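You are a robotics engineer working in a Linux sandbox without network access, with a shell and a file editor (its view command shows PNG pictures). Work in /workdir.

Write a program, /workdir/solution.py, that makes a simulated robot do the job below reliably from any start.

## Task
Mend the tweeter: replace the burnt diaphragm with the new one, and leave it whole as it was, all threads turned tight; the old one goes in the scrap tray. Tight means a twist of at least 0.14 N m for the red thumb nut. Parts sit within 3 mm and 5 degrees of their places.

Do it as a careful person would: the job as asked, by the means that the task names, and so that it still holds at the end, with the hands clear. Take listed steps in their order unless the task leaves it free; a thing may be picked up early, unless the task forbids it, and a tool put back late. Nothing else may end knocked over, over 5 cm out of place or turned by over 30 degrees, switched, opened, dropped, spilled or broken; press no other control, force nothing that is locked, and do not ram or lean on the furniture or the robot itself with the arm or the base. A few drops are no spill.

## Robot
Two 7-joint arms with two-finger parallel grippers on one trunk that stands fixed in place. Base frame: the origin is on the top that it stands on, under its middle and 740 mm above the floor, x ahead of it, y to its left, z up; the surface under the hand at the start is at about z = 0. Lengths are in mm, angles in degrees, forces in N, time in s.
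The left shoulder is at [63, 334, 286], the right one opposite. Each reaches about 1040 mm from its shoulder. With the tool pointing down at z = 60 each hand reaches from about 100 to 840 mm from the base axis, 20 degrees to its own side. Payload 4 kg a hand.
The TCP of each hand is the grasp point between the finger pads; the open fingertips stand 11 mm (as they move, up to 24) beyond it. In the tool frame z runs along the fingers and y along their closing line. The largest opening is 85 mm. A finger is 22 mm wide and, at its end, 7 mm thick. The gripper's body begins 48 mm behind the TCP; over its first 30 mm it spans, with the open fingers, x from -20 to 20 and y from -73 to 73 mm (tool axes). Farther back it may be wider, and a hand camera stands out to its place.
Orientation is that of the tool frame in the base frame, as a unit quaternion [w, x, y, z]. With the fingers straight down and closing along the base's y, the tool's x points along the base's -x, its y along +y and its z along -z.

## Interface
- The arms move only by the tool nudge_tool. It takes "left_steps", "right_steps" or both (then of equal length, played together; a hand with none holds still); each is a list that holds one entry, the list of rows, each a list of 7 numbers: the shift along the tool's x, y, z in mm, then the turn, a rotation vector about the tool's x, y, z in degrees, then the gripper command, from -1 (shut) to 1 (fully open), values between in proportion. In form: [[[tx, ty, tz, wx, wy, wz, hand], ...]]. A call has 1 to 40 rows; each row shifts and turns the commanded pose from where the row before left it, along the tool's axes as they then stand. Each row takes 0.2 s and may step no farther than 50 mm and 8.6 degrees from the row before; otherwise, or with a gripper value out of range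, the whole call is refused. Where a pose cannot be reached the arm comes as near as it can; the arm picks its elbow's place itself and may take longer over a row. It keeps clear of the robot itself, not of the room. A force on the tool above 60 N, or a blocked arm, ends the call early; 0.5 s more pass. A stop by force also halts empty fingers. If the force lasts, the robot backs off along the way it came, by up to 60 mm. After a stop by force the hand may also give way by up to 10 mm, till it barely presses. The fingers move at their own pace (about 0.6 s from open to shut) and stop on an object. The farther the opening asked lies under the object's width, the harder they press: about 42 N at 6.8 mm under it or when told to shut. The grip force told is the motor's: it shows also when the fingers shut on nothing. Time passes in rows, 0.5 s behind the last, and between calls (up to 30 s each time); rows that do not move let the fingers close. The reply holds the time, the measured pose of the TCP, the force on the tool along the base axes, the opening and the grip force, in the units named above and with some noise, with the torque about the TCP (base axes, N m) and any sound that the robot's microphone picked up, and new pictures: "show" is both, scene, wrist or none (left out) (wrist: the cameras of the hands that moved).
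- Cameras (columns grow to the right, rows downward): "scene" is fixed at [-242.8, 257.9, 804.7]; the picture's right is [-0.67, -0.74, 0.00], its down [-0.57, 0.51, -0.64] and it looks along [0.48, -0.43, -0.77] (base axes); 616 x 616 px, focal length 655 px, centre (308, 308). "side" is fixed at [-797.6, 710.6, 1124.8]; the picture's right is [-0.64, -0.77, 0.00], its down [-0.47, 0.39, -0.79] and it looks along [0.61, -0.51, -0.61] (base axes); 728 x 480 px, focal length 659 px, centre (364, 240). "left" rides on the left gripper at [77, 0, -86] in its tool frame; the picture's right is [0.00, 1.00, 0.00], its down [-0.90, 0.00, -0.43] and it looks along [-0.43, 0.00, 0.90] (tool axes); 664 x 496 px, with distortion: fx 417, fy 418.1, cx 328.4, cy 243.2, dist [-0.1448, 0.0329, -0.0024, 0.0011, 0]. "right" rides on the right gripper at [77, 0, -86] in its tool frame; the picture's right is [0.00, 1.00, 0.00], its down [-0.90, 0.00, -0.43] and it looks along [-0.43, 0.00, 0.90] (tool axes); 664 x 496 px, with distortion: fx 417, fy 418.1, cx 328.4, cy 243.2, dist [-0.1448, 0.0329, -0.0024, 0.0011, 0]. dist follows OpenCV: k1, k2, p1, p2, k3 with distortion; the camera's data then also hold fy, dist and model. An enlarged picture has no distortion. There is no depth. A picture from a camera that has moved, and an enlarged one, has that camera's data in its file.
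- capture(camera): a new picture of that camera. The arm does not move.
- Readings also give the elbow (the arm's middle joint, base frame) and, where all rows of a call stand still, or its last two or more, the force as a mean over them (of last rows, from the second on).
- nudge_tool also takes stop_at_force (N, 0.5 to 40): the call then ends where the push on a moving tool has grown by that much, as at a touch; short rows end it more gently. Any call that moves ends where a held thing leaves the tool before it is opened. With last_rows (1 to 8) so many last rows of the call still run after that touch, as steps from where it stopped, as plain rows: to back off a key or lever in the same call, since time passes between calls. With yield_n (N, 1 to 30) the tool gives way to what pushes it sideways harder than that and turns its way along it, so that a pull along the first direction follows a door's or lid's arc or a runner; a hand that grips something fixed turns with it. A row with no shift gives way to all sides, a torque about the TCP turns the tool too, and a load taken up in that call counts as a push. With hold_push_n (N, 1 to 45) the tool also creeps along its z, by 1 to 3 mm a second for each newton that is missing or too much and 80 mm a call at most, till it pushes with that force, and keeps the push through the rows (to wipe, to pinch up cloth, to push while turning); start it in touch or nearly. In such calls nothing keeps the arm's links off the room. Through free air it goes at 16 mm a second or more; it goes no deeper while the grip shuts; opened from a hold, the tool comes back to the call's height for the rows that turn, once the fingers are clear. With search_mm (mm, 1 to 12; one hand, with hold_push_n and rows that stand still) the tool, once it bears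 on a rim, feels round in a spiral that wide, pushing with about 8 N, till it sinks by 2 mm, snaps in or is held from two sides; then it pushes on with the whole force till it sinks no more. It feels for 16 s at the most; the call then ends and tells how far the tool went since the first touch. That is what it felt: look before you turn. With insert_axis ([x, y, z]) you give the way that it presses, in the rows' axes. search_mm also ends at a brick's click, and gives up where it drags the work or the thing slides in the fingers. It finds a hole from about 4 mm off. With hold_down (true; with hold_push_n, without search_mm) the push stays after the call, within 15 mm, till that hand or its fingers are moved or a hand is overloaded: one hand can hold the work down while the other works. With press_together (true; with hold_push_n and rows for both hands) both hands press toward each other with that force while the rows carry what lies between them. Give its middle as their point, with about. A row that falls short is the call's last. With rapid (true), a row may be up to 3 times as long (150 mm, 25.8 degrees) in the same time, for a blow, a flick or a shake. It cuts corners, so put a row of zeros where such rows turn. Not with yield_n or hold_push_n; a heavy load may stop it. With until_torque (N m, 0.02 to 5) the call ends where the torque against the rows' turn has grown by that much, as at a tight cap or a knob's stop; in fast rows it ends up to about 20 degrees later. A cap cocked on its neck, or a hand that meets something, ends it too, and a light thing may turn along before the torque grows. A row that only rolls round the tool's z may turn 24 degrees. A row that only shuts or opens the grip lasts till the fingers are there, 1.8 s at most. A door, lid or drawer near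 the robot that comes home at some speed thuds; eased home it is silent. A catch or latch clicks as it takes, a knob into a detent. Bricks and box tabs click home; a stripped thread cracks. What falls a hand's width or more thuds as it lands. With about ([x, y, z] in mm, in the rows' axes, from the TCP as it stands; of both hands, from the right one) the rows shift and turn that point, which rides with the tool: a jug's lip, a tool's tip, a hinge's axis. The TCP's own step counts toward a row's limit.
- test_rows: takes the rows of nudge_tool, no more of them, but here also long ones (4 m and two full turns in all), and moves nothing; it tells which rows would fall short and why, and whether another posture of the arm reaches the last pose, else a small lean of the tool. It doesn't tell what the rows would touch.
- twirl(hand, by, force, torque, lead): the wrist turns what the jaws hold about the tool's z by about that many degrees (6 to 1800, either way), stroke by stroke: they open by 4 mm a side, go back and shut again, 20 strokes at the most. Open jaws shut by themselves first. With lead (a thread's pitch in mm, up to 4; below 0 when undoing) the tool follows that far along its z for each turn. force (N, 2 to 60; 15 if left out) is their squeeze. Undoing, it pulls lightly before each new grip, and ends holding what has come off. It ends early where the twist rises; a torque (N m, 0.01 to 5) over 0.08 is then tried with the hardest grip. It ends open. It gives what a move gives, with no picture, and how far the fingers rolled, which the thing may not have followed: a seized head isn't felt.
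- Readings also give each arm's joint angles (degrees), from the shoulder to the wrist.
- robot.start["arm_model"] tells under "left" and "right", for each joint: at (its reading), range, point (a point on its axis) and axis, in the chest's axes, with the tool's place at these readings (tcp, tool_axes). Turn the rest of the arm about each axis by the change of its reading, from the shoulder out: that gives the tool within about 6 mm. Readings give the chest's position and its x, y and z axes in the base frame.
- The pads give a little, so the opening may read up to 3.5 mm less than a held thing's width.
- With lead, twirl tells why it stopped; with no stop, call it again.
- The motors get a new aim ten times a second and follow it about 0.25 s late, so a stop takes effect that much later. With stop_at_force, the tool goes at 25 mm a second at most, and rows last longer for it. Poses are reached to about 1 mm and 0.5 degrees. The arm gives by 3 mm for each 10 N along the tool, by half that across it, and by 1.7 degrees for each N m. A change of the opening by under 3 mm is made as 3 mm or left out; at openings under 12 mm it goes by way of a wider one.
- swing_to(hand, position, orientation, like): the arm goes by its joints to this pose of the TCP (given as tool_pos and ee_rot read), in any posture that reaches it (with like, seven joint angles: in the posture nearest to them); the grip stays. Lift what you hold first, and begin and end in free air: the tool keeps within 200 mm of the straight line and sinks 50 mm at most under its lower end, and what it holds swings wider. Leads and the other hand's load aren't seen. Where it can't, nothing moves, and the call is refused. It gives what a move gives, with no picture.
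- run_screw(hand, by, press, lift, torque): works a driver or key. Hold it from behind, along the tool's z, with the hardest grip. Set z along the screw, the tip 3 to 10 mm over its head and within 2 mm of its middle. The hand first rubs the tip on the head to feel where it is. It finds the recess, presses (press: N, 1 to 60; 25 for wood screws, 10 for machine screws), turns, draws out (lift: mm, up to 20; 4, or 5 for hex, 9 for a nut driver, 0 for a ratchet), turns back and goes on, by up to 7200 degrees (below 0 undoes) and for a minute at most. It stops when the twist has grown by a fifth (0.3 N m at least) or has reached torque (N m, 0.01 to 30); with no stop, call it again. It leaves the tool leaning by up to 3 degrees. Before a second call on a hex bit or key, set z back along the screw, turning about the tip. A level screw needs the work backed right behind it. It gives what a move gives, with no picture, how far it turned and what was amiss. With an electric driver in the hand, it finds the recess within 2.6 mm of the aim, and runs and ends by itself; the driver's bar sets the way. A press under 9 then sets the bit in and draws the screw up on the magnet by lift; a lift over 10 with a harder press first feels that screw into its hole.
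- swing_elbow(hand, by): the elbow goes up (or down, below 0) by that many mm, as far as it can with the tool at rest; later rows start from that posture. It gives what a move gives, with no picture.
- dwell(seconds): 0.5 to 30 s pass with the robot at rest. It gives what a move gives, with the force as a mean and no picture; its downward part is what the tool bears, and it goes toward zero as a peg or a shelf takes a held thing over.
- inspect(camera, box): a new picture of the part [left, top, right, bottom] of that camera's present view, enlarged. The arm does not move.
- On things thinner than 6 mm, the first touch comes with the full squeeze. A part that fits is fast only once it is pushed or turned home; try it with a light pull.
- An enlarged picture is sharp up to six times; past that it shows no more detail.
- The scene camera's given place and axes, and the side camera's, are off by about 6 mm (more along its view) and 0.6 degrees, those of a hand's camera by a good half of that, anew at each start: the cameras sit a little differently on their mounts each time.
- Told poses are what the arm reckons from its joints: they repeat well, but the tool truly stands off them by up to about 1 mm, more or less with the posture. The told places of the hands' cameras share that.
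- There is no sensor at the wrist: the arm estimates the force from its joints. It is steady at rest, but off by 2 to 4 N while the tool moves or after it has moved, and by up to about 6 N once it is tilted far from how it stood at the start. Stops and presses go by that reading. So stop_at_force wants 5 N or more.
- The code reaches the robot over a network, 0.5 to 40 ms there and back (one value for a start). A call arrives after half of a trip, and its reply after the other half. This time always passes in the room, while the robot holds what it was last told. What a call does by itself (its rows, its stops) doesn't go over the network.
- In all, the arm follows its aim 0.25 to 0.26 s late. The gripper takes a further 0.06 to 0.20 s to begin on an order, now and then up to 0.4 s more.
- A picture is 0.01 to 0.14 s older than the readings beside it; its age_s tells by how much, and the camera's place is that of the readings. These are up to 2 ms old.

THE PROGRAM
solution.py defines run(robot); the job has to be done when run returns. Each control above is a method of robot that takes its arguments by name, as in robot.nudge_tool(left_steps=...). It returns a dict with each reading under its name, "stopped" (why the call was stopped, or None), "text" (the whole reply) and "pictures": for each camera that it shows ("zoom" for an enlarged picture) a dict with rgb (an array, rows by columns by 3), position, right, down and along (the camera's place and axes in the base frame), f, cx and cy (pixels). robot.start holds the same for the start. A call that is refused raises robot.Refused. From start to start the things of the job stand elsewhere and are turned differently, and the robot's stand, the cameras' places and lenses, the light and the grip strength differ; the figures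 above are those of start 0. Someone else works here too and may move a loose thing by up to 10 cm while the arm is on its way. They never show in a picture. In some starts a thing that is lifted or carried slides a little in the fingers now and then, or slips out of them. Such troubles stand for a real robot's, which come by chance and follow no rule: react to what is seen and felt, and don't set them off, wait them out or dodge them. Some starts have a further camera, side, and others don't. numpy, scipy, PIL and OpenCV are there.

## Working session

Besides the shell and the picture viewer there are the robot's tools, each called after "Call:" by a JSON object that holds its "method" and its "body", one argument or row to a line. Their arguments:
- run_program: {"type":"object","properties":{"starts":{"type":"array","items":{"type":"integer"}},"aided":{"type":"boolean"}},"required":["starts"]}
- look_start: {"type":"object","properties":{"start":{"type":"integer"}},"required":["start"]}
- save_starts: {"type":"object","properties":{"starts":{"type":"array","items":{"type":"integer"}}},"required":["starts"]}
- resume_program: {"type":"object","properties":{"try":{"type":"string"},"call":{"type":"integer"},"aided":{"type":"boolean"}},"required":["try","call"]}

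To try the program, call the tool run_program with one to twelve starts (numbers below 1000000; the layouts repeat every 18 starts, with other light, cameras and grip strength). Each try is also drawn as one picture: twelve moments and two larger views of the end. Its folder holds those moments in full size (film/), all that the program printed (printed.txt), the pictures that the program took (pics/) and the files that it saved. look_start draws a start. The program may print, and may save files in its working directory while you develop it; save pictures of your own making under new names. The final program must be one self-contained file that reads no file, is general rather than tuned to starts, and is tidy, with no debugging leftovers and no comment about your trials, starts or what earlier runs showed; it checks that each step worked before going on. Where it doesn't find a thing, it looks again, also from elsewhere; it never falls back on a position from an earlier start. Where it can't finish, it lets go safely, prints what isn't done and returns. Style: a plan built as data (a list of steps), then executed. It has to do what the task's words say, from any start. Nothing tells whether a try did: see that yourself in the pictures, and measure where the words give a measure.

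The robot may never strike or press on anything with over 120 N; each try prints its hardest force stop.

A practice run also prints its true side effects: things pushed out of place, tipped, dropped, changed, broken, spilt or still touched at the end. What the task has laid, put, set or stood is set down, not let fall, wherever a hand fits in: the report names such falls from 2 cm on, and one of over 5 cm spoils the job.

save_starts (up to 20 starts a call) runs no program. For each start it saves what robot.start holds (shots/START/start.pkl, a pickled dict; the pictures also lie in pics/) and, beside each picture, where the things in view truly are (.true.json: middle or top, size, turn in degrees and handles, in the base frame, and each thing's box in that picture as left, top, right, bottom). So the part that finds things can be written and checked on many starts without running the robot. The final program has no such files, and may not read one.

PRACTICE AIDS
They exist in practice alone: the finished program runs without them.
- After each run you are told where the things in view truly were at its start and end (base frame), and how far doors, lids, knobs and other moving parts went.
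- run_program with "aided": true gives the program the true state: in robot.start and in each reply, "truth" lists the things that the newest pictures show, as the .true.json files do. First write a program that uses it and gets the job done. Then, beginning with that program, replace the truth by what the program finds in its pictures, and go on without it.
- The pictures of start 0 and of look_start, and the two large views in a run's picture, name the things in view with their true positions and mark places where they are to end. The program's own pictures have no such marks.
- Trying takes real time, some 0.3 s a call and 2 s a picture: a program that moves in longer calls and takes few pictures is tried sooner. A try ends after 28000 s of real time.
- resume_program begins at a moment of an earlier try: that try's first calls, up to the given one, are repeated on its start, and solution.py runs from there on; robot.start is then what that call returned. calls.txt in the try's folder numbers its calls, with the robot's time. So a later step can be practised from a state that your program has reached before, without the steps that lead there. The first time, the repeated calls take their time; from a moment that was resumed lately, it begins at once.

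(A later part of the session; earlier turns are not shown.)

Call:
{"method": "run_program", "body": {
  "starts": [1,17],
  "aided": true
}}

```text
start 1: the program ran to its end; ended at 287 s after 165 calls; force stops 1, the hardest at 60 N; side effects: cd nut1 on the floor; picture: runs/005_start1/film.png
truly, at the start (base frame, mm): tweeter magnet middle [371.0, -168.0, 43.0], turned -30.0 degrees; new diaphragm middle [605.0, -75.0, 18.0], turned -95.0 degrees; tweeter cover middle [371.0, -168.0, 75.0], turned -30.0 degrees; red thumb nut middle [414.0, -192.0, 85.0], turned -30.0 degrees; red thumb nut middle [329.0, -143.0, 85.0], turned -30.0 degrees; scrap tray top [136.0, -124.0, 4.0], turned -17.0 degrees; tweeter leaflet middle [355.0, 141.0, 133.0], turned 15.0 degrees; spares board middle [574.0, -109.0, 4.0], turned -3.0 degrees
truly, at the end (base frame, mm): tweeter magnet middle [310.0, -327.0, 43.0], turned -30.0 degrees; new diaphragm middle [605.0, -75.0, 18.0], turned -95.0 degrees; tweeter cover middle [309.0, -328.0, 75.0], turned -30.0 degrees; red thumb nut middle [783.0, -692.0, -733.0], turned 129.0 degrees; red thumb nut middle [267.0, -303.0, 87.0], turned -143.0 degrees; scrap tray top [136.0, -124.0, 4.0], turned -17.0 degrees; spares board middle [574.0, -109.0, 4.0], turned -3.0 degrees; scrap tray middle [136.0, -124.0, 15.0], turned -17.0 degrees; tweeter leaflet middle [355.0, 141.0, 133.0], turned 15.0 degrees; cable reeler supply drum middle [170.0, 630.0, 290.0], turned to 0.0 degrees (shut 0.0, open 360.0); cable reeler crank middle [606.0, 630.0, 302.0], turned to 0.0 degrees (shut 0.0, open 360.0)
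truly, parts that move: cable reeler supply drum turns from 0 (shut) to 360 (open) degrees: 0 at the start, 0 to 0 on the way, 0 at the end; cable reeler crank turns from 0 (shut) to 360 (open) degrees: 0 at the start, 0 to 0 on the way, 0 at the end
 az 60.1 F [0.2, 0.6, 3.1] Tz 0.04 gap 9.1 0.0 q3,7 -59.5 16.0 t 281.4 stopped in row 3 (right hand): the force on the tool passed its limit at 60 N (the readings are from after the stop); the commanded pose is now the measured one ['stops so far: 1, the hardest at 60 N', 'stopped in row 3 (right hand): the force on the tool passed its limit at 60 N (the readings are from after the stop); the commanded pose is now the measured one']
go [ 291. -388.   45.]{'stop_at_force': 5} -> [293.6, -388.6, 80.4] az 60.1 F [-0.1, 0.4, 1.4] Tz 0.11 gap 9.1 0.1 q3,7 -59.4 16.0 t 282.3 stopped in row 2 (right hand): the force on the tool changed by as much as was asked; the commanded pose now lies on the row's line, as far along as the tool got ['stops so far: 1, the hardest at 60 N', "stopped in row 2 (right hand): the force on the tool changed by as much as was asked; the commanded pose now lies on the row's line, as far along as the tool got"]
jaws 85 -> [293.7, -388.2, 80.4] az 60.1 F [0.3, 0.1, -0.1] Tz 0.18 gap 85.1 0.1 q3,7 -59.4 15.9 t 283.6  ['stops so far: 1, the hardest at 60 N']
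go [ 291. -388.  160.]{'show': 'wrist'} -> [290.2, -387.2, 159.6] az 60.1 F [0.4, 0.0, -0.1] Tz -0.16 gap 85.1 0.1 q3,7 -84.1 34.3 t 284.5  ['stops so far: 1, the hardest at 60 N']
go [ 371. -168.  160.]{'show': 'wrist'} -> [372.2, -167.8, 160.2] az 60.2 F [-0.4, -0.1, 0.6] Tz -0.09 gap 85.1 0.1 q3,7 -61.0 -1.5 t 286.4  ['stops so far: 1, the hardest at 60 N']
go [ 371. -168.  110.]{'show': 'wrist'} -> [371.1, -168.1, 109.9] az 60.2 F [0.0, 1.0, 0.3] Tz 0.17 gap 85.1 0.2 q3,7 -55.2 -8.0 t 287.3  ['stops so far: 1, the hardest at 60 N']
   T tweeter magnet [310.0, -327.0, 43.0] [122.0, 122.0, 86.0] -30.0 0 [0.0, 86.0]
   T new diaphragm [605.0, -75.0, 18.0] [50.0, 50.0, 19.0] -95.0 0 [8.0, 27.0]
   T tweeter cover [309.0, -328.0, 75.0] [119.0, 80.0, 38.0] -30.0 0 [56.0, 94.0]
   T red thumb nut [783.0, -692.0, -733.0] [22.0, 22.0, 13.0] 129.0 0 [-740.0, -727.0]
   T red thumb nut [267.0, -303.0, 87.0] [22.0, 22.0, 13.0] -143.0 0 [81.0, 94.0]
   T scrap tray None [140.0, 110.0] -17.0 None None
   T spares board [574.0, -109.0, 4.0] [140.0, 140.0, 8.0] -3.0 0 [0.0, 8.0]
   T scrap tray [136.0, -124.0, 15.0] [150.0, 120.0, 30.0] -17.0 0 [0.0, 30.0]
   T tweeter leaflet [355.0, 141.0, 133.0] [420.0, 193.0, 265.0] 15.0 0 [0.0, 265.0]
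   T cable reeler supply drum [170.0, 630.0, 290.0] None None None None
   T cable reeler crank [606.0, 630.0, 302.0] None None None None
wall 539.7419617176056

start 17: the program ran to its end; ended at 342 s after 100 calls; force stops 0; side effects: none; picture: runs/005_start17/film.png
truly, at the start (base frame, mm): tweeter magnet middle [423.0, -221.0, 43.0], turned -34.0 degrees; new diaphragm middle [638.0, -52.0, 18.0], turned 48.0 degrees; tweeter cover middle [423.0, -221.0, 75.0], turned -34.0 degrees; red thumb nut middle [463.0, -249.0, 85.0], turned -34.0 degrees; red thumb nut middle [382.0, -194.0, 85.0], turned -34.0 degrees; scrap tray top [232.0, -82.0, 4.0], turned -5.0 degrees; tweeter leaflet middle [459.0, 172.0, 133.0], turned 14.0 degrees; scrap tray middle [232.0, -82.0, 15.0], turned -5.0 degrees; spares board middle [680.0, -97.0, 4.0], turned -5.0 degrees
truly, at the end (base frame, mm): tweeter magnet middle [431.0, -259.0, 43.0], turned -6.0 degrees; new diaphragm middle [638.0, -52.0, 18.0], turned 48.0 degrees; tweeter cover middle [431.0, -260.0, 75.0], turned -6.0 degrees; red thumb nut middle [480.0, -264.0, 89.0], turned -121.0 degrees; red thumb nut middle [382.0, -254.0, 90.0], turned 94.0 degrees; scrap tray top [232.0, -82.0, 4.0], turned -5.0 degrees; scrap tray middle [232.0, -82.0, 15.0], turned -5.0 degrees; cable reeler supply drum middle [220.0, 630.0, 290.0], turned to 0.0 degrees (shut 0.0, open 360.0); spares board middle [680.0, -97.0, 4.0], turned -5.0 degrees; tweeter leaflet middle [459.0, 172.0, 133.0], turned 14.0 degrees; cable reeler crank middle [656.0, 630.0, 302.0], turned to 0.0 degrees (shut 0.0, open 360.0)
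truly, parts that move: cable reeler supply drum turns from 0 (shut) to 360 (open) degrees: 0 at the start, 0 to 0 on the way, 0 at the end; cable reeler crank turns from 0 (shut) to 360 (open) degrees: 0 at the start, 0 to 0 on the way, 0 at the end
phragm [638.0, -52.0, 18.0] [50.0, 50.0, 19.0] 48.0 0 [8.0, 27.0]
   T tweeter cover [431.0, -260.0, 75.0] [119.0, 80.0, 38.0] -6.0 0 [56.0, 94.0]
   T red thumb nut [480.0, -264.0, 89.0] [22.0, 22.0, 13.0] -121.0 0 [83.0, 96.0]
   T red thumb nut [382.0, -254.0, 90.0] [22.0, 22.0, 13.0] 94.0 0 [84.0, 97.0]
   T scrap tray None [140.0, 110.0] -5.0 None None
   T scrap tray [232.0, -82.0, 15.0] [150.0, 120.0, 30.0] -5.0 0 [0.0, 30.0]
   T cable reeler supply drum [220.0, 630.0, 290.0] None None None None
   T spares board [680.0, -97.0, 4.0] [140.0, 140.0, 8.0] -5.0 0 [0.0, 8.0]
   T tweeter leaflet [459.0, 172.0, 133.0] [420.0, 193.0, 265.0] 14.0 0 [0.0, 265.0]
   T cable reeler crank [656.0, 630.0, 302.0] None None None None
go [ 343. -441.  160.]{} -> [342.7, -441.2, 160.3] az 55.9 F [-0.4, 0.3, 1.1] Tz 0.03 gap 10.0 0.1 q3,7 -2.8 76.9 t 333.3  
go [ 343. -441.   65.]{} -> [343.3, -440.6, 64.6] az 56.0 F [-1.9, 2.5, 1.4] Tz 0.13 gap 10.0 0.1 q3,7 -2.1 75.2 t 334.4  
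go [ 343. -441.   45.]{'stop_at_force': 5} -> [342.8, -441.4, 45.5] az 55.9 F [-1.9, 1.2, 0.6] Tz 0.18 gap 10.0 0.2 q3,7 -1.8 75.0 t 336.5  
jaws 85 -> [342.7, -441.3, 45.4] az 55.9 F [-1.8, 1.1, 0.4] Tz 0.16 gap 85.2 0.0 q3,7 -1.8 75.0 t 337.9  
go [ 343. -441.  160.]{'show': 'wrist'} -> [343.2, -441.1, 160.2] az 55.9 F [-1.7, 1.4, 0.6] Tz 0.06 gap 85.2 0.0 q3,7 -1.6 77.1 t 339.0  
go [ 423. -221.  160.]{'show': 'wrist'} -> [422.7, -220.3, 158.7] az 55.9 F [-2.2, 2.7, 0.1] Tz 0.05 gap 85.2 0.1 q3,7 -9.5 34.5 t 340.7  
go [ 423. -221.  110.]{'show': 'wrist'} -> [422.7, -221.9, 111.0] az 55.9 F [-3.9, 0.8, 2.2] Tz 0.16 gap 85.2 0.1 q3,7 -8.8 33.6 t 341.7  
   T tweeter magnet [431.0, -259.0, 43.0] [122.0, 122.0, 86.0] -6.0 0 [0.0, 86.0]
   T new diaphragm [638.0, -52.0, 18.0] [50.0, 50.0, 19.0] 48.0 0 [8.0, 27.0]
   T tweeter cover [431.0, -260.0, 75.0] [119.0, 80.0, 38.0] -6.0 0 [56.0, 94.0]
   T red thumb nut [480.0, -264.0, 89.0] [22.0, 22.0, 13.0] -121.0 0 [83.0, 96.0]
   T red thumb nut [382.0, -254.0, 90.0] [22.0, 22.0, 13.0] 94.0 0 [84.0, 97.0]
   T scrap tray None [140.0, 110.0] -5.0 None None
   T scrap tray [232.0, -82.0, 15.0] [150.0, 120.0, 30.0] -5.0 0 [0.0, 30.0]
   T cable reeler supply drum [220.0, 630.0, 290.0] None None None None
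   T spares board [680.0, -97.0, 4.0] [140.0, 140.0, 8.0] -5.0 0 [0.0, 8.0]
   T tweeter leaflet [459.0, 172.0, 133.0] [420.0, 193.0, 265.0] 14.0 0 [0.0, 265.0]
   T cable reeler crank [656.0, 630.0, 302.0] None None None None
wall 672.8773500919342
```

```bash
cd /workdir; sed -e 's/stopped in row \([0-9]*\) (right hand): the force on the tool changed.*/STOP\1/; s/\[22.0, 22.0, 13.0\]//; s/red thumb //; s/\.0,/,/g' runs/005_start1/printed.txt | grep -v '^jaws 30\|^roll 240\|^go.*{} ->\|329, -143, 85' | cut -c1-150 | head -60; echo; sed -e 's/stopped in row \([0-9]*\) (right hand): the force on the tool changed.*/STOP\1/; s/\[22.0, 22.0, 13.0\]//; s/red thumb //' runs/005_start17/printed.txt | grep -A4 twirl | cut -c1-250
```

```text
 -> [330.2, 419.9, 450.1] az 60.0 F [-2.9, -1.8, 0.6] Tz -0.05 gap 85.1 0.0 q3,7 0.7 -41.4 t 9.6  
 -> [400.3, -199.4, 260.1] az 20.9 F [0.6, 0.9, 1.0] Tz 0.1 gap 85.1 0.0 q3,7 1.1 0.5 t 16.9  
roll 120 0  -> [413.1, -193.4, 139.5] az -98.9 F [-0.5, 0.8, 0.3] Tz 0.05 gap 34.4 0.1 q3,7 84.7 -65.0 t 20.8  
go [ 413.2 -192.4  106. ]{'stop_at_force': 8} -> [413, -191.4, 106.7] az -98.9 F [-0.1, -0.2, 0.2] Tz 0.07 gap 34.4 0.1 q3,7 80.5 -62.6 t 23.4  
jaws 15 -> [413.9, -191.5, 106.8] az -98.9 F [2, -0.6, 0.3] Tz 0.17 gap 21.6 22.6 q3,7 80.5 -62.6 t 24.4  
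roll -240 0  -> [413.9, -192.7, 106.9] az 141.5 F [-2, -1.3, 0.0] Tz 0.03 gap 21.1 22.1 q3,7 -72.8 64.5 t 27.8  
   T nut [414, -192, 85.0]  -145.0 0 [79, 92.0]
jaws 15 -> [413.4, -192.1, 106.3] az -98.9 F [1.3, 0.1, -1.2] Tz -0.05 gap 21.1 21.6 q3,7 80.7 -62.3 t 34.3  
roll -240 0  -> [413, -192.4, 106.7] az 141.1 F [3.3, 0, -0.7] Tz 0.0 gap 21.1 22.1 q3,7 -73.0 64.1 t 37.8  
   T nut [413, -193, 86.0]  95.0 0 [80, 93.0]
jaws 15 -> [413.4, -192.6, 107.8] az -98.8 F [-1.3, -0.8, -0.7] Tz -0.06 gap 21.1 21.8 q3,7 79.1 -63.3 t 44.2  
roll -240 0  -> [413.2, -192.7, 108.0] az 141.4 F [-1.4, 1.6, 0.7] Tz -0.09 gap 21.1 22.2 q3,7 -76.2 62.3 t 47.7  
   T nut [413, -193, 87.0]  -25.0 0 [80, 93.0]
jaws 15 -> [413.3, -192.8, 108.6] az -99.1 F [1.3, 0.4, 0.5] Tz -0.06 gap 21.1 21.6 q3,7 77.8 -64.7 t 54.6  
roll -240 0  -> [412.8, -192.4, 108.7] az 141.2 F [1.4, 3.3, 0.8] Tz -0.03 gap 21.1 21.8 q3,7 -74.8 63.4 t 58.1  
dwell -> [412.9, -192.4, 108.7] az 140.8 F [1, 1.4, -3.7] Tz -0.02 gap 21.1 22.0 q3,7 -74.7 63.4 t 59.9  
   T nut [413, -193, 87.0]  -145.0 0 [81, 94.0]
jaws 15 -> [413.3, -192.5, 110.6] az -99.0 F [-0.2, 0.6, 1.0] Tz -0.03 gap 21.1 22.0 q3,7 79.1 -64.2 t 66.7  
roll -240 0  -> [413.2, -192.9, 111.1] az 141.4 F [-0.5, -0.2, -1.1] Tz -0.07 gap 21.1 21.6 q3,7 -75.3 63.8 t 70.2  
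dwell -> [413.2, -192.9, 111.1] az 141.2 F [0.4, -0.7, -0.7] Tz -0.08 gap 21.1 21.9 q3,7 -75.2 63.7 t 71.9  
   T nut [413, -193, 88.0]  95.0 0 [82, 95.0]
jaws 15 -> [413.5, -192.1, 109.0] az -98.8 F [0.1, 0.4, 0.3] Tz 0.02 gap 21.1 22.1 q3,7 80.2 -63.1 t 77.9  
roll -240 0  -> [413.5, -193, 109.3] az 141.1 F [-1.3, 1.4, 0.0] Tz 0.05 gap 21.1 22.2 q3,7 -73.8 64.7 t 81.5  
dwell -> [413.5, -193, 109.3] az 141.1 F [0.7, 1.6, -9.5] Tz 0.08 gap 21.1 21.6 q3,7 -73.7 64.7 t 83.2  
   T nut [413, -193, 89.0]  -25.0 0 [82, 95.0]
jaws 15 -> [413.5, -191.5, 112.9] az -99.1 F [0.9, -0.3, 0.7] Tz 0.08 gap 21.1 22.5 q3,7 80.5 -63.5 t 89.8  
roll -240 0  -> [414.3, -193.4, 113.3] az 141.5 F [-1.8, -2.5, 0.2] Tz -0.11 gap 21.1 22.6 q3,7 -77.1 63.3 t 93.3  
dwell -> [414.3, -193.4, 113.3] az 141.4 F [-1.9, -2.7, 0.2] Tz -0.1 gap 21.1 21.9 q3,7 -77.1 63.3 t 95.0  
   T nut [413, -193, 89.0]  -144.0 0 [83, 96.0]
jaws 15 -> [413.6, -192.4, 110.2] az -98.9 F [3.5, 0.6, 0.3] Tz -0.13 gap 21.1 22.0 q3,7 80.0 -63.3 t 101.2  
roll -240 0  -> [413.4, -193.3, 110.7] az 141.2 F [2.1, -1.2, -1.4] Tz -0.1 gap 21.1 21.8 q3,7 -74.1 64.7 t 104.7  
dwell -> [413.5, -193.3, 110.7] az 141.2 F [3.4, -0.2, -8.9] Tz -0.11 gap 21.1 21.9 q3,7 -74.1 64.7 t 106.5  
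   T nut [413, -193, 90.0]  96.0 0 [84, 97.0]
jaws 15 -> [413.3, -191.8, 113.9] az -98.8 F [3.6, 0.8, 0.3] Tz 0.1 gap 21.1 21.8 q3,7 80.2 -63.9 t 113.1  
roll -240 0  -> [413.9, -192.8, 114.9] az 141.2 F [0.3, -2.7, 0.3] Tz -0.11 gap 21.1 21.8 q3,7 -77.3 62.7 t 116.8  
dwell -> [413.8, -192.8, 114.7] az 141.3 F [0.1, -2.9, 1.2] Tz -0.11 gap 21.1 22.0 q3,7 -77.3 62.6 t 118.5  
   T nut [413, -192, 91.0]  -25.0 0 [84, 97.0]
jaws 15 -> [413, -191.9, 112.0] az -98.8 F [2, -0.2, -0.3] Tz -0.07 gap 21.1 21.9 q3,7 79.9 -63.8 t 124.7  
roll -240 0  -> [413.4, -193, 112.5] az 141.4 F [1.4, -1, 0.0] Tz -0.2 gap 21.1 22.0 q3,7 -74.4 64.9 t 128.2  
dwell -> [412.4, -192.7, 114.2] az 141.1 F [0.6, 0, -0.9] Tz -0.13 gap 21.1 22.4 q3,7 -74.6 64.9 t 130.0  
   T nut [412, -192, 93.0]  -143.0 0 [87, 100.0]
jaws 15 -> [412.9, -191.9, 112.3] az -99.0 F [2.5, -0.1, -0.4] Tz -0.07 gap 21.1 22.5 q3,7 80.1 -63.8 t 136.2  
roll -240 0  -> [413.9, -193, 112.6] az 141.3 F [1.1, -4, 1.0] Tz 0.15 gap 21.1 21.7 q3,7 -74.5 64.4 t 139.7  
dwell -> [413, -191.6, 114.9] az 141.1 F [1, -0.5, 0.0] Tz -0.09 gap 21.1 21.9 q3,7 -74.6 64.3 t 141.4  
   T nut [413, -191, 93.0]  95.0 1 [87, 100.0]
jaws 15 -> [413.4, -191.4, 112.7] az -98.9 F [0, 0.5, 0.7] Tz -0.05 gap 22.1 23.0 q3,7 79.8 -64.0 t 147.7  
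roll -240 0  -> [415, -193.1, 113.7] az 141.2 F [-0.6, -2.4, 1.0] Tz -0.13 gap 21.6 22.6 q3,7 -75.0 64.5 t 151.2  
dwell -> [414, -191.9, 116.1] az 141.2 F [-0.6, -0.3, 0.0] Tz -0.32 gap 21.6 22.6 q3,7 -75.1 64.7 t 152.9  
   T nut [413, -191, 93.0]  -30.0 1 [87, 100.0]
   T nut [329, -144, 85.0]  -30.0 0 [78, 91.0]
jaws 15 -> [413.4, -192.7, 114.0] az -99.1 F [1.9, -0.6, 0.6] Tz 0.01 gap 21.6 21.4 q3,7 79.7 -64.4 t 160.0  
roll -240 0  -> [413.1, -192.3, 113.9] az 141.0 F [2.6, 0.7, 0.6] Tz 0.09 gap 21.6 21.8 q3,7 -74.9 64.2 t 163.6  
dwell -> [412.6, -192.2, 117.2] az 141.0 F [0.5, -0.1, 0.1] Tz -0.25 gap 21.6 22.4 q3,7 -75.3 64.6 t 165.4  
   T nut [413, -192, 94.0]  -149.0 0 [88, 101.0]
   T nut [329, -144, 85.0]  -30.0 0 [78, 91.0]
jaws 15 -> [413.6, -192.6, 114.9] az -99.1 F [1.3, 0.8, 0.2] Tz 0.06 gap 21.6 21.8 q3,7 78.2 -65.4 t 171.5  
roll -240 0  -> [413.3, -192.6, 115.1] az 141.2 F [0.7, 0.3, -0.8] Tz 0.06 gap 21.1 22.4 q3,7 -76.6 63.4 t 175.0  
dwell -> [413.3, -192.5, 117.8] az 141.0 F [0.3, -0.1, -1.3] Tz 0.0 gap 21.1 22.2 q3,7 -76.8 63.5 t 176.8  
   T nut [414, -193, 94.0]  94.0 0 [88, 101.0]
   T nut [329, -144, 85.0]  -30.0 0 [78, 91.0]

twirl -> [462.1, -248.3, 112.8] az -148.5 F [-2.7, -0.1, 2.2] Tz 0.07 gap 32.4 0.0 q3,7 -51.8 162.6 t 158.1  ['fingers rolled: -1030.0', 'strokes: 6']
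   T nut [462.0, -248.0, 90.0]  -14.0 0 [83.0, 96.0]
   T nut [381.0, -193.0, 85.0]  -34.0 0 [78.0, 91.0]
go [ 463.4 -248.2  115.3]{'stop_at_force': 8} -> [462.9, -247.8, 115.3] az -148.5 F [-3.1, 4.1, 1.0] Tz 0.1 gap 21.1 41.8 q3,7 -52.1 163.0 t 159.3  
   T nut [462.0, -248.0, 90.0]  -14.0 0 [83.0, 96.0]
--
twirl -> [380.1, -191.3, 111.2] az -149.1 F [-0.4, 1.0, 1.3] Tz 0.12 gap 32.4 0.0 q3,7 -45.0 153.8 t 309.9  ['fingers rolled: -1030.0', 'strokes: 6']
   T nut [458.0, -250.0, 89.0]  -152.0 0 [83.0, 96.0]
   T nut [380.0, -192.0, 91.0]  -134.0 0 [84.0, 97.0]
go [ 382.6 -193.8  115.3]{'stop_at_force': 8} -> [380.7, -190.8, 113.6] az -149.1 F [-6.3, 3.1, 0.0] Tz -0.02 gap 21.1 42.1 q3,7 -45.5 154.3 t 311.0 STOP2
   T nut [458.0, -250.0, 89.0]  -152.0 0 [83.0, 96.0]
```

```bash
cd /workdir; sed -e 's/stopped in row \([0-9]*\) (right hand): the force on the tool changed.*/STOP\1/; s/\[22.0, 22.0, 13.0\]//; s/red thumb //; s/\.0,/,/g' runs/005_start17/printed.txt | grep -A10 twirl | grep -v 'T nut' | cut -c1-200; echo;  sed -e 's/stopped in row \([0-9]*\) (right hand): the force on the tool changed.*/STOP\1/; s/\[22.0, 22.0, 13.0\]//; s/red thumb //; s/\.0,/,/g' runs/005_start1/printed.txt | grep -B12 -A1 wall | cut -c1-220 | head -32; ls runs/005_start1/pics | grep png | tr '\n' ' '
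```

```text
twirl -> [462.1, -248.3, 112.8] az -148.5 F [-2.7, -0.1, 2.2] Tz 0.07 gap 32.4 0.0 q3,7 -51.8 162.6 t 158.1  ['fingers rolled: -1030.0', 'strokes: 6']
go [ 463.4 -248.2  115.3]{'stop_at_force': 8} -> [462.9, -247.8, 115.3] az -148.5 F [-3.1, 4.1, 1.0] Tz 0.1 gap 21.1 41.8 q3,7 -52.1 163.0 t 159.3  
go [ 463.4 -248.2  140. ]{'show': 'wrist'} -> [464.4, -248.1, 141.1] az 62.1 F [-0.3, 1, 1.2] Tz 0.13 gap 0.0 30.1 q3,7 -14.4 42.5 t 163.5 stopped in row 19 (right hand): the held thing left the tool;
go [ 483. -361.  140.]{} -> [482.2, -361.6, 139.3] az 20.9 F [-1, 2.4, 0.5] Tz 0.1 gap 0.0 30.4 q3,7 -2.6 23.9 t 165.3  
go [ 483. -361.   40.]{} -> [483.6, -360.4, 40.5] az 21.0 F [-0.8, 1.1, 0.8] Tz 0.11 gap 0.0 30.5 q3,7 -2.0 23.1 t 166.4  
go [ 483. -361.   22.]{'stop_at_force': 5} -> [482.2, -360.7, 24.1] az 21.0 F [-0.4, 1.5, 1.1] Tz 0.18 gap 0.0 30.1 q3,7 -1.9 23.0 t 168.6 STOP7
jaws 40 -> [482.9, -361.2, 24.1] az 21.0 F [-2.2, 2.1, 0.1] Tz 0.2 gap 40.0 0.0 q3,7 -1.9 23.1 t 169.7  
--
twirl -> [380.1, -191.3, 111.2] az -149.1 F [-0.4, 1, 1.3] Tz 0.12 gap 32.4 0.0 q3,7 -45.0 153.8 t 309.9  ['fingers rolled: -1030.0', 'strokes: 6']
go [ 382.6 -193.8  115.3]{'stop_at_force': 8} -> [380.7, -190.8, 113.6] az -149.1 F [-6.3, 3.1, 0.0] Tz -0.02 gap 21.1 42.1 q3,7 -45.5 154.3 t 311.0 STOP2
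go [ 382.6 -193.8  140. ]{'show': 'wrist'} -> [383.3, -196.1, 131.7] az 59.7 F [2.8, 0.1, -23.0] Tz 0.09 gap 21.6 41.6 q3,7 -8.3 32.6 t 315.3  
go [ 413. -361.  140.]{} -> [405.5, -309.7, 146.0] az 33.0 F [-0.3, 1.9, 0.0] Tz 0.19 gap 0.0 30.4 q3,7 0.0 30.1 t 316.6 stopped in row 4 (right hand): the held thing left the tool; the commanded pose
go [ 413. -361.   40.]{} -> [412.4, -361.7, 39.2] az 33.0 F [-2.3, 3.4, -0.7] Tz 0.18 gap 0.0 29.8 q3,7 -0.3 38.7 t 317.8  
go [ 413. -361.   22.]{'stop_at_force': 5} -> [414.2, -360.9, 24.1] az 33.0 F [-1.2, 1.5, 1.0] Tz 0.17 gap 0.0 30.7 q3,7 -0.2 38.4 t 319.8 STOP6
jaws 40 -> [414.1, -360.9, 24.0] az 33.0 F [-1.1, 3.4, 0.7] Tz 0.1 gap 40.0 0.1 q3,7 -0.2 38.4 t 321.1  

roll 240 0  -> [413.3, -192.2, 117.1] az -99.2 F [0.4, -0.1, -0.2] Tz 0.01 gap 30.4 0.0 q3,7 79.7 -64.8 t 204.8  
go [ 413.2 -192.4  122.7]{'stop_at_force': 8} -> [413.3, -192.6, 122.2] az -98.8 F [0.1, 0.5, -0.3] Tz -0.06 gap 30.4 0.0 q3,7 80.1 -65.1 t 205.7  
   T nut [414, -192, 91.0]  -144.0 0 [84, 97.0]
   T nut [329, -144, 85.0]  -30.0 0 [78, 91.0]
go [ 413.2 -192.4  140. ]{'show': 'wrist'} -> [413, -192.5, 140.4] az 60.1 F [-0.4, 0.5, -0.4] Tz -0.04 gap 30.4 0.1 q3,7 40.9 62.4 t 210.2  
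go [ 431. -308.  140.]{} -> [430.9, -307.2, 139.5] az 20.9 F [0.4, 0.3, 0.8] Tz 0.0 gap 30.4 0.0 q3,7 51.9 48.4 t 212.5  
go [ 431. -308.   40.]{} -> [430.8, -308.7, 40.0] az 21.0 F [-0.2, 0.7, 0.9] Tz 0.17 gap 30.4 0.0 q3,7 39.4 61.4 t 213.6  
go [ 431. -308.   22.]{'stop_at_force': 5} -> [430.9, -307, 23.5] az 20.9 F [0, 0.6, 1.8] Tz 0.14 gap 30.4 0.1 q3,7 36.5 63.3 t 215.9 STOP7
jaws 40 -> [430.8, -307, 23.4] az 20.9 F [0.3, 0.3, 1.0] Tz 0.12 gap 40.3 0.1 q3,7 36.5 63.3 t 216.8  
go [ 431. -308.  140.]{'show': 'wrist'} -> [432.1, -308.9, 140.1] az 20.9 F [0.1, 1.5, -0.4] Tz -0.1 gap 40.3 0.0 q3,7 51.7 48.5 t 217.9  
   T nut [414, -192, 91.0]  -144.0 0 [84, 97.0]
   T nut [329, -144, 85.0]  -30.0 0 [78, 91.0]
wall 384.12900972366333
go [ 328.8 -143.6  140. ]{} -> [327.7, -143.2, 140.8] az 20.9 F [-0.2, 0.3, -0.1] Tz -0.06 gap 34.4 0.0 q3,7 53.9 15.5 t 219.6  
--
   T nut [329, -144, 88.0]  -145.0 0 [81, 94.0]
go [ 328.8 -143.6  114.7]{'stop_at_force': 8} -> [330.6, -140.7, 123.3] az 140.8 F [0.9, 1.2, 3.6] Tz -0.14 gap 14.4 0.2 q3,7 -78.2 48.7 t 261.1  
   T nut [414, -192, 91.0]  -144.0 0 [84, 97.0]
   T nut [329, -144, 87.0]  -144.0 0 [81, 94.0]
go [ 328.8 -143.6  140. ]{'show': 'wrist'} -> [328.9, -142.7, 118.3] az 140.7 F [-0.2, 0.4, 0.1] Tz 0.08 gap 14.7 0.1 q3,7 -77.6 48.2 t 261.4 stopped in row 1 (right hand): the held thing left the tool; the commanded pos
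go [ 361. -308.  140.]{} -> [360.7, -307.8, 140.5] az 20.8 F [-0.2, 0.6, -0.5] Tz -0.02 gap 14.7 0.0 q3,7 -56.8 -15.1 t 265.0  
go [ 361. -308.   40.]{} -> [360.4, -308.3, 40.0] az 21.0 F [-0.7, 1.4, 0.1] Tz 0.19 gap 14.7 0.1 q3,7 -36.2 -34.3 t 266.1  
go [ 361. -308.   22.]{'stop_at_force': 5} -> [361.7, -308, 24.3] az 21.0 F [-0.3, 0, 0.8] Tz 0.22 gap 14.4 0.1 q3,7 -31.7 -37.9 t 268.3 STOP7
jaws 40 -> [361.7, -308, 24.3] az 21.0 F [-0.4, -0.4, 0.1] Tz 0.21 gap 40.3 0.1 q3,7 -31.6 -37.9 t 269.2  
go [ 361. -308.  140.]{'show': 'wrist'} -> [360.8, -307.6, 139.9] az 21.0 F [-0.4, 0, -0.7] Tz -0.25 gap 40.3 0.0 q3,7 -55.6 -14.4 t 270.3  
   T nut [414, -192, 91.0]  -144.0 0 [84, 97.0]
   T nut [329, -144, 87.0]  -144.0 0 [81, 94.0]
wall 498.72980523109436
go [ 371. -168.  160.]{'show': 'wrist'} -> [371.5, -168.8, 159.6] az 60.0 F [0.6, -0.3, -0.7] Tz -0.11 gap 45.6 0.1 q3,7 -64.2 -4.7 t 272.6  
--
go [ 371. -168.  110.]{'show': 'wrist'} -> [371.1, -168.1, 109.9] az 60.2 F [0, 1, 0.3] Tz 0.17 gap 85.1 0.2 q3,7 -55.2 -8.0 t 287.3  ['stops so far: 1, the hardest at 60 N']
   T tweeter magnet [310, -327, 43.0] [122, 122, 86.0] -30.0 0 [0, 86.0]
000_left.png 000_right.png 000_scene.png 000_side.png 141_right.png 142_zoom.png 143_zoom.png 149_right.png 176_right.png 177_zoom.png 178_zoom.png 183_right.png 184_right.png 186_right.png 188_right.png 189_zoom.png 194_right.png 195_right.png 196_zoom.png 197_zoom.png 198_right.png 
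```

```bash
cd /workdir; cat > w/base2.py <<'EOF'
import numpy as np, cv2, pickle, time
from scipy.spatial.transform import Rotation as Rot
def quat2R(q): return Rot.from_quat([q[1],q[2],q[3],q[0]]).as_matrix()
def R2quat(R):
    q=Rot.from_matrix(R).as_quat(); return [float(q[3]),float(q[0]),float(q[1]),float(q[2])]
def az(a,lean=0): return Rot.from_euler('z',a,degrees=True).as_matrix()@np.diag([1.,-1,-1])@Rot.from_euler('y',lean,degrees=True).as_matrix()
def like(h,p,a):
    s=1 if h=='right' else -1
    d=np.array(p[:2])-[60,-330*s]; r=np.hypot(*d); z=p[2]+309.5-285.7; D=np.hypot(r,z)
    q4=180-np.degrees(np.arccos((420.8**2+314.4**2-D*D)/(2*420.8*314.4)))
    q2=90-np.degrees(np.arctan2(z,r)+np.arccos((420.8**2+D*D-314.4**2)/(2*420.8*D)))
    b=np.degrees(np.arctan2(d[1],d[0]))
    return [float(x) for x in [s*b,q2,0,q4,0,180-q2-q4,s*((a-b+180)%360-180)]]
def project(pic,P):
    d=np.atleast_2d(P)-pic['position']
    x=d@pic['right']/(d@pic['along']); y=d@pic['down']/(d@pic['along'])
    if 'dist' in pic:
        k1,k2,p1,p2,k3=pic['dist']; r2=x*x+y*y; f=1+k1*r2+k2*r2*r2+k3*r2**3
        x,y=x*f+2*p1*x*y+p2*(r2+2*x*x),y*f+p1*(r2+2*y*y)+2*p2*x*y
    return np.stack([pic['cx']+pic['f']*x,pic['cy']+pic.get('fy',pic['f'])*y],-1)
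class Arm:
    def __init__(s,robot,h):
        s.r=robot; s.h=h; s.take(robot.start); s.sync(); s.g=s.gap/42.5-1; s.g=min(s.g,1); s.scene=robot.start['pictures'].get('scene')
    def take(s,o,tag=None):
        h=s.h; s.o=o; s.p=np.array(o[h+'_tool_pos']); s.R=quat2R(o[h+'_ee_rot']); s.gap=o[h+'_finger_gap']; s.F=np.array(o[h+'_wrist_force'])
        if o.get('truth'): s.truth=o['truth']
        if tag:
            q=o[h+'_joint angles']
            x=[l[:110] for l in o['text'].split('\n') if not l.startswith(('left_','right_','chest','time','stops so')) and 'allow a turn' not in l]
            print(tag,'->',o[h+'_tool_pos'],'az %.1f'%np.degrees(np.arctan2(s.R[1,0],s.R[0,0])),'F',o[h+'_wrist_force'],'Tz',o[h+'_wrist_torque'][2],'gap',s.gap,o[h+'_grip_force'],'q',round(q[2]),round(q[6]),'t',o['time'],x or '')
        return o
    def sync(s): s.cp=s.p.copy(); s.cR=s.R.copy()
    def send(s,rows,tag,**k):
        p0=s.cp.copy()
        rows=[[float(x) for x in r] for r in rows]
        o=s.take(s.r.nudge_tool(**{s.h+'_steps':[rows]},**k),tag+(str(k) if k else ''))
        for r in rows:
            s.cp=s.cp+s.cR@r[:3]; s.cR=s.cR@Rot.from_rotvec(r[3:6],degrees=True).as_matrix()
        if o['stopped'] and "row's line" in o['stopped'] and np.linalg.norm(s.cp-p0)>0.1:
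            u=(s.cp-p0)/np.linalg.norm(s.cp-p0); s.cp=p0+u*((s.p-p0)@u)
        elif o['stopped'] or 'out of reach' in o['text'] or 'hold_push_n' in k: s.sync()
        return o
    def go(s,p,R=None,step=40,gap=None,**k):
        if gap is not None: s.g=gap/42.5-1
        p=np.array(p,float); R=s.cR if R is None else R
        rv=Rot.from_matrix(s.cR.T@R).as_rotvec()
        n=int(max(1,np.ceil(np.linalg.norm(p-s.cp)/step),np.ceil(np.degrees(np.linalg.norm(rv))/8)))
        rows=[];Rc=s.cR
        for i in range(n):
            rows.append([*(Rc.T@(p-s.cp)/n),*np.degrees(rv/n),s.g]); Rc=Rc@Rot.from_rotvec(rv/n).as_matrix()
        return s.send(rows,'go '+str(np.round(p,1)),**k)
    def up(s,dz,**k): return s.go(s.cp+[0,0,dz],**k)
    def settle(s,p,n=2):
        for i in range(n):
            e=np.array(p)-s.p
            if np.linalg.norm(e)<0.25: break
            s.go(s.cp+e)
    def jaws(s,gap):
        s.g=gap/42.5-1; return s.send([[0,0,0,0,0,0,s.g]],'jaws %s'%gap)
    def roll(s,deg,dz=0,**k):
        n=int(np.ceil(abs(deg)/23.9)); rows=[[0,0,0,0,0,deg/n,s.g]]*n
        if dz: rows=[[0,0,-dz,0,0,0,s.g]]+rows
        return s.send(rows,'roll %d'%deg,**k)
    def swing(s,p,a):
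        o=s.take(s.r.swing_to(hand=s.h,position=[float(x) for x in p],orientation=R2quat(az(a)),like=like(s.h,p,a)),'swing'); s.cp=np.array(p,float); s.cR=az(a)
    def call(s,name,**k): return s.take(getattr(s.r,name)(**k),name+str(k))
    def thing(s,name): return [t for t in s.truth if name in t['name']]
    def tr(s,*names):
        for t in s.truth:
            if any(n in t['name'] for n in names): print('   T',t['name'],t.get('centre'),t.get('size'),t.get('yaw'),t.get('tilt'),t.get('foot_top_z'))
    def snap(s,P=None,half=100):
        o=s.r.capture(camera=s.h); pic=o['pictures'][s.h]
        if o.get('truth'): s.truth=o['truth']
        if P is not None: s.zoom(s.h,pic,P,half)
        return pic
    def zoom(s,cam,pic,P,half):
        u,v=project(pic,P)[0]; H,W=pic['rgb'].shape[:2]
        return s.r.inspect(camera=cam,box=[int(max(0,u-half)),int(max(0,v-half)),int(min(W,u+half)),int(min(H,v+half))])['pictures']['zoom']
    def scz(s,P,half=55): return s.zoom('scene',s.scene,P,half)
EOF
cat w/base2.py > solution.py; cat >> solution.py <<'EOF'
def run(robot):
    t0=time.time()
    a=Arm(robot,'right'); L=Arm(robot,'left')
    m=np.array(a.thing('tweeter magnet')[0]['centre']); yaw=a.thing('tweeter magnet')[0]['yaw']
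    ns=[np.array(t['centre']) for t in a.thing('nut')]
    m[:2]=(m[:2]+ns[0][:2]+ns[1][:2])/3
    u=np.array([np.cos(np.radians(yaw)),np.sin(np.radians(yaw)),0])
    nuts=[m+48.7*u,m-48.7*u]
    if m[0]<300: a,L=L,a; L.swing([300,-480,420],-30); a.swing([300,0,300],-54); A=-72
    else: L.swing([330,420,450],60); a.swing([400,-200,260],21); A=21
    sp=[[m[0]+50,m[1]-130],[m[0]-20,m[1]-130],[m[0]+140,m[1]-150]] if m[0]>300 else [[m[0]+130,m[1]+30],[m[0]+130,m[1]-30],[m[0]+110,m[1]+120]]
    for k,n in enumerate(nuts):
        a.go([n[0],n[1],140],az(A),gap=34); a.settle([n[0],n[1],140])
        a.snap()
        a.go([n[0],n[1],106],step=10,stop_at_force=8)
        a.roll(160)
        done=0
        for i in range(12):
            a.jaws(15)
            d=320 if done<1900 else 100
            a.roll(-d); done+=d
            if done>1900:
                z=a.p[2]; a.up(4); print('pull',done,a.p[2]-z); a.tr('nut')
                if a.p[2]-z>2.5: break
                a.up(-4)
            a.jaws(30)
            a.roll(d,d/360)
        a.up(20,step=5,stop_at_force=8)
        a.go([n[0],n[1],140],az(A)); a.snap(a.p-[0,0,20],70); a.tr('nut','magnet')
        a.scz(n+[0,0,50],30)
        s=sp[k]
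        a.go([*s,140],az(A)); a.go([*s,40]); a.go([*s,22],step=3,stop_at_force=5); a.jaws(40); a.go([*s,70]); a.snap();a.go([*s,140]); a.tr('nut')
        print('wall',time.time()-t0)
    g=yaw+90
    g=min([g-360,g-180,g,g+180],key=lambda x:abs(x-A))
    a.go([m[0],m[1],160],az(g),gap=45); a.snap()
    a.go([m[0],m[1],106.5],step=10,stop_at_force=8,show='wrist')
    a.jaws(10)
    a.go([m[0],m[1],160],step=5,stop_at_force=15,show='wrist'); a.scz(m+[0,0,50],70); a.tr('tweeter','ring','diaph')
    s=sp[2]
    a.go([*s,160]); a.go([*s,65]); a.go([*s,45],step=3,stop_at_force=5); a.jaws(85); a.go([*s,160],show='wrist')
    a.go([m[0],m[1],160]); a.snap(m+[0,0,20],130); a.scz(m+[0,0,20],45)
    a.go([m[0],m[1],110],show='wrist'); a.tr('')
    print('wall',time.time()-t0)
EOF
```

```text
(no output)
```

Call:
{"method": "run_program", "body": {
  "starts": [1,0],
  "aided": true
}}

```text
start 1: the program ran to its end; ended at 254 s after 136 calls; force stops 0; side effects: none; picture: runs/006_start1/film.png
truly, at the start (base frame, mm): tweeter magnet middle [371.0, -168.0, 43.0], turned -30.0 degrees; new diaphragm middle [605.0, -75.0, 18.0], turned -95.0 degrees; tweeter cover middle [371.0, -168.0, 75.0], turned -30.0 degrees; red thumb nut middle [414.0, -192.0, 85.0], turned -30.0 degrees; red thumb nut middle [329.0, -143.0, 85.0], turned -30.0 degrees; scrap tray top [136.0, -124.0, 4.0], turned -17.0 degrees; tweeter leaflet middle [355.0, 141.0, 133.0], turned 15.0 degrees; spares board middle [574.0, -109.0, 4.0], turned -3.0 degrees
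truly, at the end (base frame, mm): tweeter magnet middle [371.0, -168.0, 43.0], turned -30.0 degrees; new diaphragm middle [605.0, -75.0, 18.0], turned -95.0 degrees; clamp ring middle [371.0, -168.0, 67.0], turned -30.0 degrees; tweeter cover middle [511.0, -318.0, 19.0], turned -30.0 degrees; red thumb nut middle [421.0, -297.0, 7.0], turned 75.0 degrees; red thumb nut middle [352.0, -297.0, 7.0], turned 68.0 degrees; burnt diaphragm middle [371.0, -168.0, 59.0], turned -30.0 degrees; scrap tray top [136.0, -124.0, 4.0], turned -17.0 degrees; spares board middle [574.0, -109.0, 4.0], turned -3.0 degrees; scrap tray middle [136.0, -124.0, 15.0], turned -17.0 degrees; tweeter leaflet middle [355.0, 141.0, 133.0], turned 15.0 degrees; cable reeler supply drum middle [170.0, 630.0, 290.0], turned to 0.0 degrees (shut 0.0, open 360.0); cable reeler crank middle [606.0, 630.0, 302.0], turned to 0.0 degrees (shut 0.0, open 360.0)
truly, parts that move: cable reeler supply drum turns from 0 (shut) to 360 (open) degrees: 0 at the start, 0 to 0 on the way, 0 at the end; cable reeler crank turns from 0 (shut) to 360 (open) degrees: 0 at the start, 0 to 0 on the way, 0 at the end
w': 'wrist'} -> [371.3, -167.1, 160.8] az 59.9 F [0.6, 0.2, -2.9] Tz -0.23 gap 25.6 36.7 q 2 33 t 244.1 
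   T tweeter magnet [371.0, -168.0, 43.0] [122.0, 122.0, 86.0] -30.0 0 [0.0, 86.0]
   T new diaphragm [605.0, -75.0, 18.0] [50.0, 50.0, 19.0] -95.0 0 [8.0, 27.0]
   T clamp ring [371.0, -168.0, 67.0] [58.0, 58.0, 11.0] -30.0 0 [61.0, 72.0]
   T tweeter cover [371.0, -168.0, 129.0] [119.0, 80.0, 38.0] -30.0 0 [110.0, 148.0]
   T tweeter leaflet [355.0, 141.0, 133.0] [420.0, 193.0, 265.0] 15.0 0 [0.0, 265.0]
go [ 511.3 -317.7  160. ] -> [511.9, -317.5, 160.2] az 59.9 F [-0.5, -0.8, -2.5] Tz -0.04 gap 25.6 36.2 q 7 62 t 246.0 
go [ 511.3 -317.7   65. ] -> [511.1, -317.5, 65.3] az 59.9 F [0.2, 0.5, -2.6] Tz 0.09 gap 25.6 36.9 q 6 64 t 247.1 
go [ 511.3 -317.7   45. ]{'stop_at_force': 5} -> [511.4, -316.9, 51.0] az 59.9 F [-0.2, 0.6, -2.1] Tz -0.04 gap 25.6 36.7 q 6 64 t 249.1 ['stopped in row 7 (right hand): the force on the tool changed by as much as was asked; the commanded pose now l']
jaws 85 -> [511.9, -316.8, 51.1] az 59.9 F [-0.3, 0.4, -0.1] Tz -0.03 gap 85.1 0.1 q 6 64 t 250.4 
go [ 511.3 -317.7  160. ]{'show': 'wrist'} -> [511.2, -317.3, 160.3] az 59.9 F [0.6, 0.6, -0.5] Tz -0.04 gap 85.1 0.1 q 7 62 t 251.7 
go [ 371.3 -167.7  160. ] -> [371.1, -167.1, 160.2] az 60.0 F [0.3, -0.5, -0.3] Tz 0.06 gap 85.1 0.0 q 2 33 t 253.4 
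go [ 371.3 -167.7  110. ]{'show': 'wrist'} -> [371.7, -167.6, 109.7] az 59.8 F [0.0, -0.2, 0.9] Tz 0.05 gap 85.1 0.0 q 3 35 t 254.4 
   T tweeter magnet [371.0, -168.0, 43.0] [122.0, 122.0, 86.0] -30.0 0 [0.0, 86.0]
   T new diaphragm [605.0, -75.0, 18.0] [50.0, 50.0, 19.0] -95.0 0 [8.0, 27.0]
   T clamp ring [371.0, -168.0, 67.0] [58.0, 58.0, 11.0] -30.0 0 [61.0, 72.0]
   T tweeter cover [511.0, -318.0, 19.0] [119.0, 80.0, 38.0] -30.0 0 [0.0, 38.0]
   T red thumb nut [421.0, -297.0, 7.0] [22.0, 22.0, 13.0] 75.0 0 [0.0, 13.0]
   T red thumb nut [352.0, -297.0, 7.0] [22.0, 22.0, 13.0] 68.0 0 [0.0, 13.0]
   T burnt diaphragm [371.0, -168.0, 59.0] [50.0, 50.0, 19.0] -30.0 0 [49.0, 68.0]
   T scrap tray None [140.0, 110.0] -17.0 None None
   T spares board [574.0, -109.0, 4.0] [140.0, 140.0, 8.0] -3.0 0 [0.0, 8.0]
   T scrap tray [136.0, -124.0, 15.0] [150.0, 120.0, 30.0] -17.0 0 [0.0, 30.0]
   T tweeter leaflet [355.0, 141.0, 133.0] [420.0, 193.0, 265.0] 15.0 0 [0.0, 265.0]
   T cable reeler supply drum [170.0, 630.0, 290.0] None None None None
   T cable reeler crank [606.0, 630.0, 302.0] None None None None
wall 569.6471707820892

start 0: the program ran to its end; ended at 255 s after 136 calls; force stops 0; side effects: none; picture: runs/006_start0/film.png
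truly, at the start (base frame, mm): tweeter magnet middle [172.0, -103.0, 43.0], turned -114.0 degrees; new diaphragm middle [213.0, -371.0, 18.0], turned -137.0 degrees; tweeter cover middle [172.0, -103.0, 75.0], turned -114.0 degrees; red thumb nut middle [153.0, -147.0, 85.0], turned -114.0 degrees; red thumb nut middle [192.0, -58.0, 85.0], turned -114.0 degrees; scrap tray top [205.0, 139.0, 4.0], turned -117.0 degrees; tweeter leaflet middle [476.0, -6.0, 133.0], turned -78.0 degrees; spares board middle [230.0, -302.0, 4.0], turned -80.0 degrees; teal t-shirt middle [381.0, -582.0, 48.0], its own corners (two of the hem, then the upper outer ends) [[373.0, -488.0, 7.0], [400.0, -592.0, 6.0], [252.0, -501.0, 16.0], [440.0, -513.0, 5.0]], the middle of its top edge [349.0, -692.0, 9.0], 12% lying open
truly, at the end (base frame, mm): tweeter magnet middle [172.0, -103.0, 43.0], turned -114.0 degrees; new diaphragm middle [213.0, -371.0, 18.0], turned -137.0 degrees; clamp ring middle [172.0, -103.0, 67.0], turned -114.0 degrees; tweeter cover middle [282.0, 17.0, 19.0], turned -114.0 degrees; red thumb nut middle [221.0, -49.0, 7.0], turned 80.0 degrees; red thumb nut middle [302.0, -133.0, 7.0], turned 7.0 degrees; burnt diaphragm middle [172.0, -103.0, 59.0], turned -114.0 degrees; scrap tray top [205.0, 139.0, 4.0], turned -117.0 degrees; spares board middle [230.0, -302.0, 4.0], turned -80.0 degrees; scrap tray middle [205.0, 139.0, 15.0], turned -117.0 degrees; tweeter leaflet middle [476.0, -6.0, 133.0], turned -78.0 degrees; teal t-shirt middle [381.0, -582.0, 48.0], its own corners (two of the hem, then the upper outer ends) [[373.0, -488.0, 7.0], [400.0, -592.0, 6.0], [252.0, -501.0, 16.0], [440.0, -513.0, 5.0]], the middle of its top edge [349.0, -692.0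, 9.0], 12% lying open; blue shorts middle [103.0, -593.0, 90.0], its own corners (two of the hem, then the upper outer ends) [[123.0, -549.0, 67.0], [-26.0, -567.0, 25.0], [-7.0, -662.0, 33.0], [136.0, -669.0, 24.0]], the middle of its top edge [35.0, -605.0, 40.0], 18% lying open
ce': 15, 'show': 'wrist'} -> [172.0, -103.1, 161.0] az -23.9 F [-0.3, 0.2, -3.0] Tz -0.02 gap 25.5 41.1 q 17 -42 t 244.6 
   T tweeter magnet [172.0, -103.0, 43.0] [122.0, 122.0, 86.0] -114.0 0 [0.0, 86.0]
   T new diaphragm [213.0, -371.0, 18.0] [50.0, 50.0, 19.0] -137.0 0 [8.0, 27.0]
   T clamp ring [172.0, -103.0, 67.0] [58.0, 58.0, 11.0] -114.0 0 [61.0, 72.0]
   T tweeter cover [172.0, -103.0, 130.0] [119.0, 80.0, 38.0] -114.0 0 [111.0, 149.0]
   T tweeter leaflet [476.0, -6.0, 133.0] [420.0, 193.0, 265.0] -78.0 0 [0.0, 265.0]
go [282.3  17.3 160. ] -> [281.6, 17.5, 160.3] az -24.0 F [-0.8, 1.3, -2.7] Tz 0.08 gap 25.5 42.1 q 21 -20 t 246.1 
go [282.3  17.3  65. ] -> [281.7, 17.4, 64.7] az -24.0 F [-0.1, 1.1, -1.3] Tz 0.03 gap 25.5 42.0 q 15 -16 t 247.3 
go [282.3  17.3  45. ]{'stop_at_force': 5} -> [282.0, 17.6, 50.4] az -24.0 F [-1.1, 0.1, -2.9] Tz 0.1 gap 25.5 41.6 q 14 -14 t 249.3 ['stopped in row 7 (left hand): the force on the tool changed by as much as was asked; the commanded pose now li']
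jaws 85 -> [282.3, 17.2, 50.5] az -24.0 F [-0.5, 0.7, -0.4] Tz 0.0 gap 85.1 0.1 q 14 -14 t 250.8 
go [282.3  17.3 160. ]{'show': 'wrist'} -> [281.5, 17.1, 160.2] az -24.0 F [-0.1, 1.1, -1.5] Tz 0.0 gap 85.1 0.0 q 19 -21 t 251.9 
go [ 172.3 -102.7  160. ] -> [171.3, -102.7, 159.9] az -24.0 F [-0.3, 0.1, -0.1] Tz 0.19 gap 85.1 0.0 q 17 -42 t 253.6 
go [ 172.3 -102.7  110. ]{'show': 'wrist'} -> [172.1, -103.1, 110.2] az -24.0 F [0.1, 0.5, -0.6] Tz 0.1 gap 85.1 0.1 q 15 -41 t 254.6 
   T tweeter magnet [172.0, -103.0, 43.0] [122.0, 122.0, 86.0] -114.0 0 [0.0, 86.0]
   T new diaphragm [213.0, -371.0, 18.0] [50.0, 50.0, 19.0] -137.0 0 [8.0, 27.0]
   T clamp ring [172.0, -103.0, 67.0] [58.0, 58.0, 11.0] -114.0 0 [61.0, 72.0]
   T tweeter cover [282.0, 17.0, 19.0] [119.0, 80.0, 38.0] -114.0 0 [0.0, 38.0]
   T red thumb nut [221.0, -49.0, 7.0] [22.0, 22.0, 13.0] 80.0 180 [0.0, 13.0]
   T red thumb nut [302.0, -133.0, 7.0] [22.0, 22.0, 13.0] 7.0 0 [0.0, 13.0]
   T burnt diaphragm [172.0, -103.0, 59.0] [50.0, 50.0, 19.0] -114.0 0 [49.0, 68.0]
   T scrap tray None [140.0, 110.0] -117.0 None None
   T spares board [230.0, -302.0, 4.0] [140.0, 140.0, 8.0] -80.0 0 [0.0, 8.0]
   T scrap tray [205.0, 139.0, 15.0] [150.0, 120.0, 30.0] -117.0 0 [0.0, 30.0]
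   T tweeter leaflet [476.0, -6.0, 133.0] [420.0, 193.0, 265.0] -78.0 0 [0.0, 265.0]
   T teal t-shirt [381.0, -582.0, 48.0] None None None None
   T blue shorts [103.0, -593.0, 90.0] None None None None
wall 562.551037311554
```

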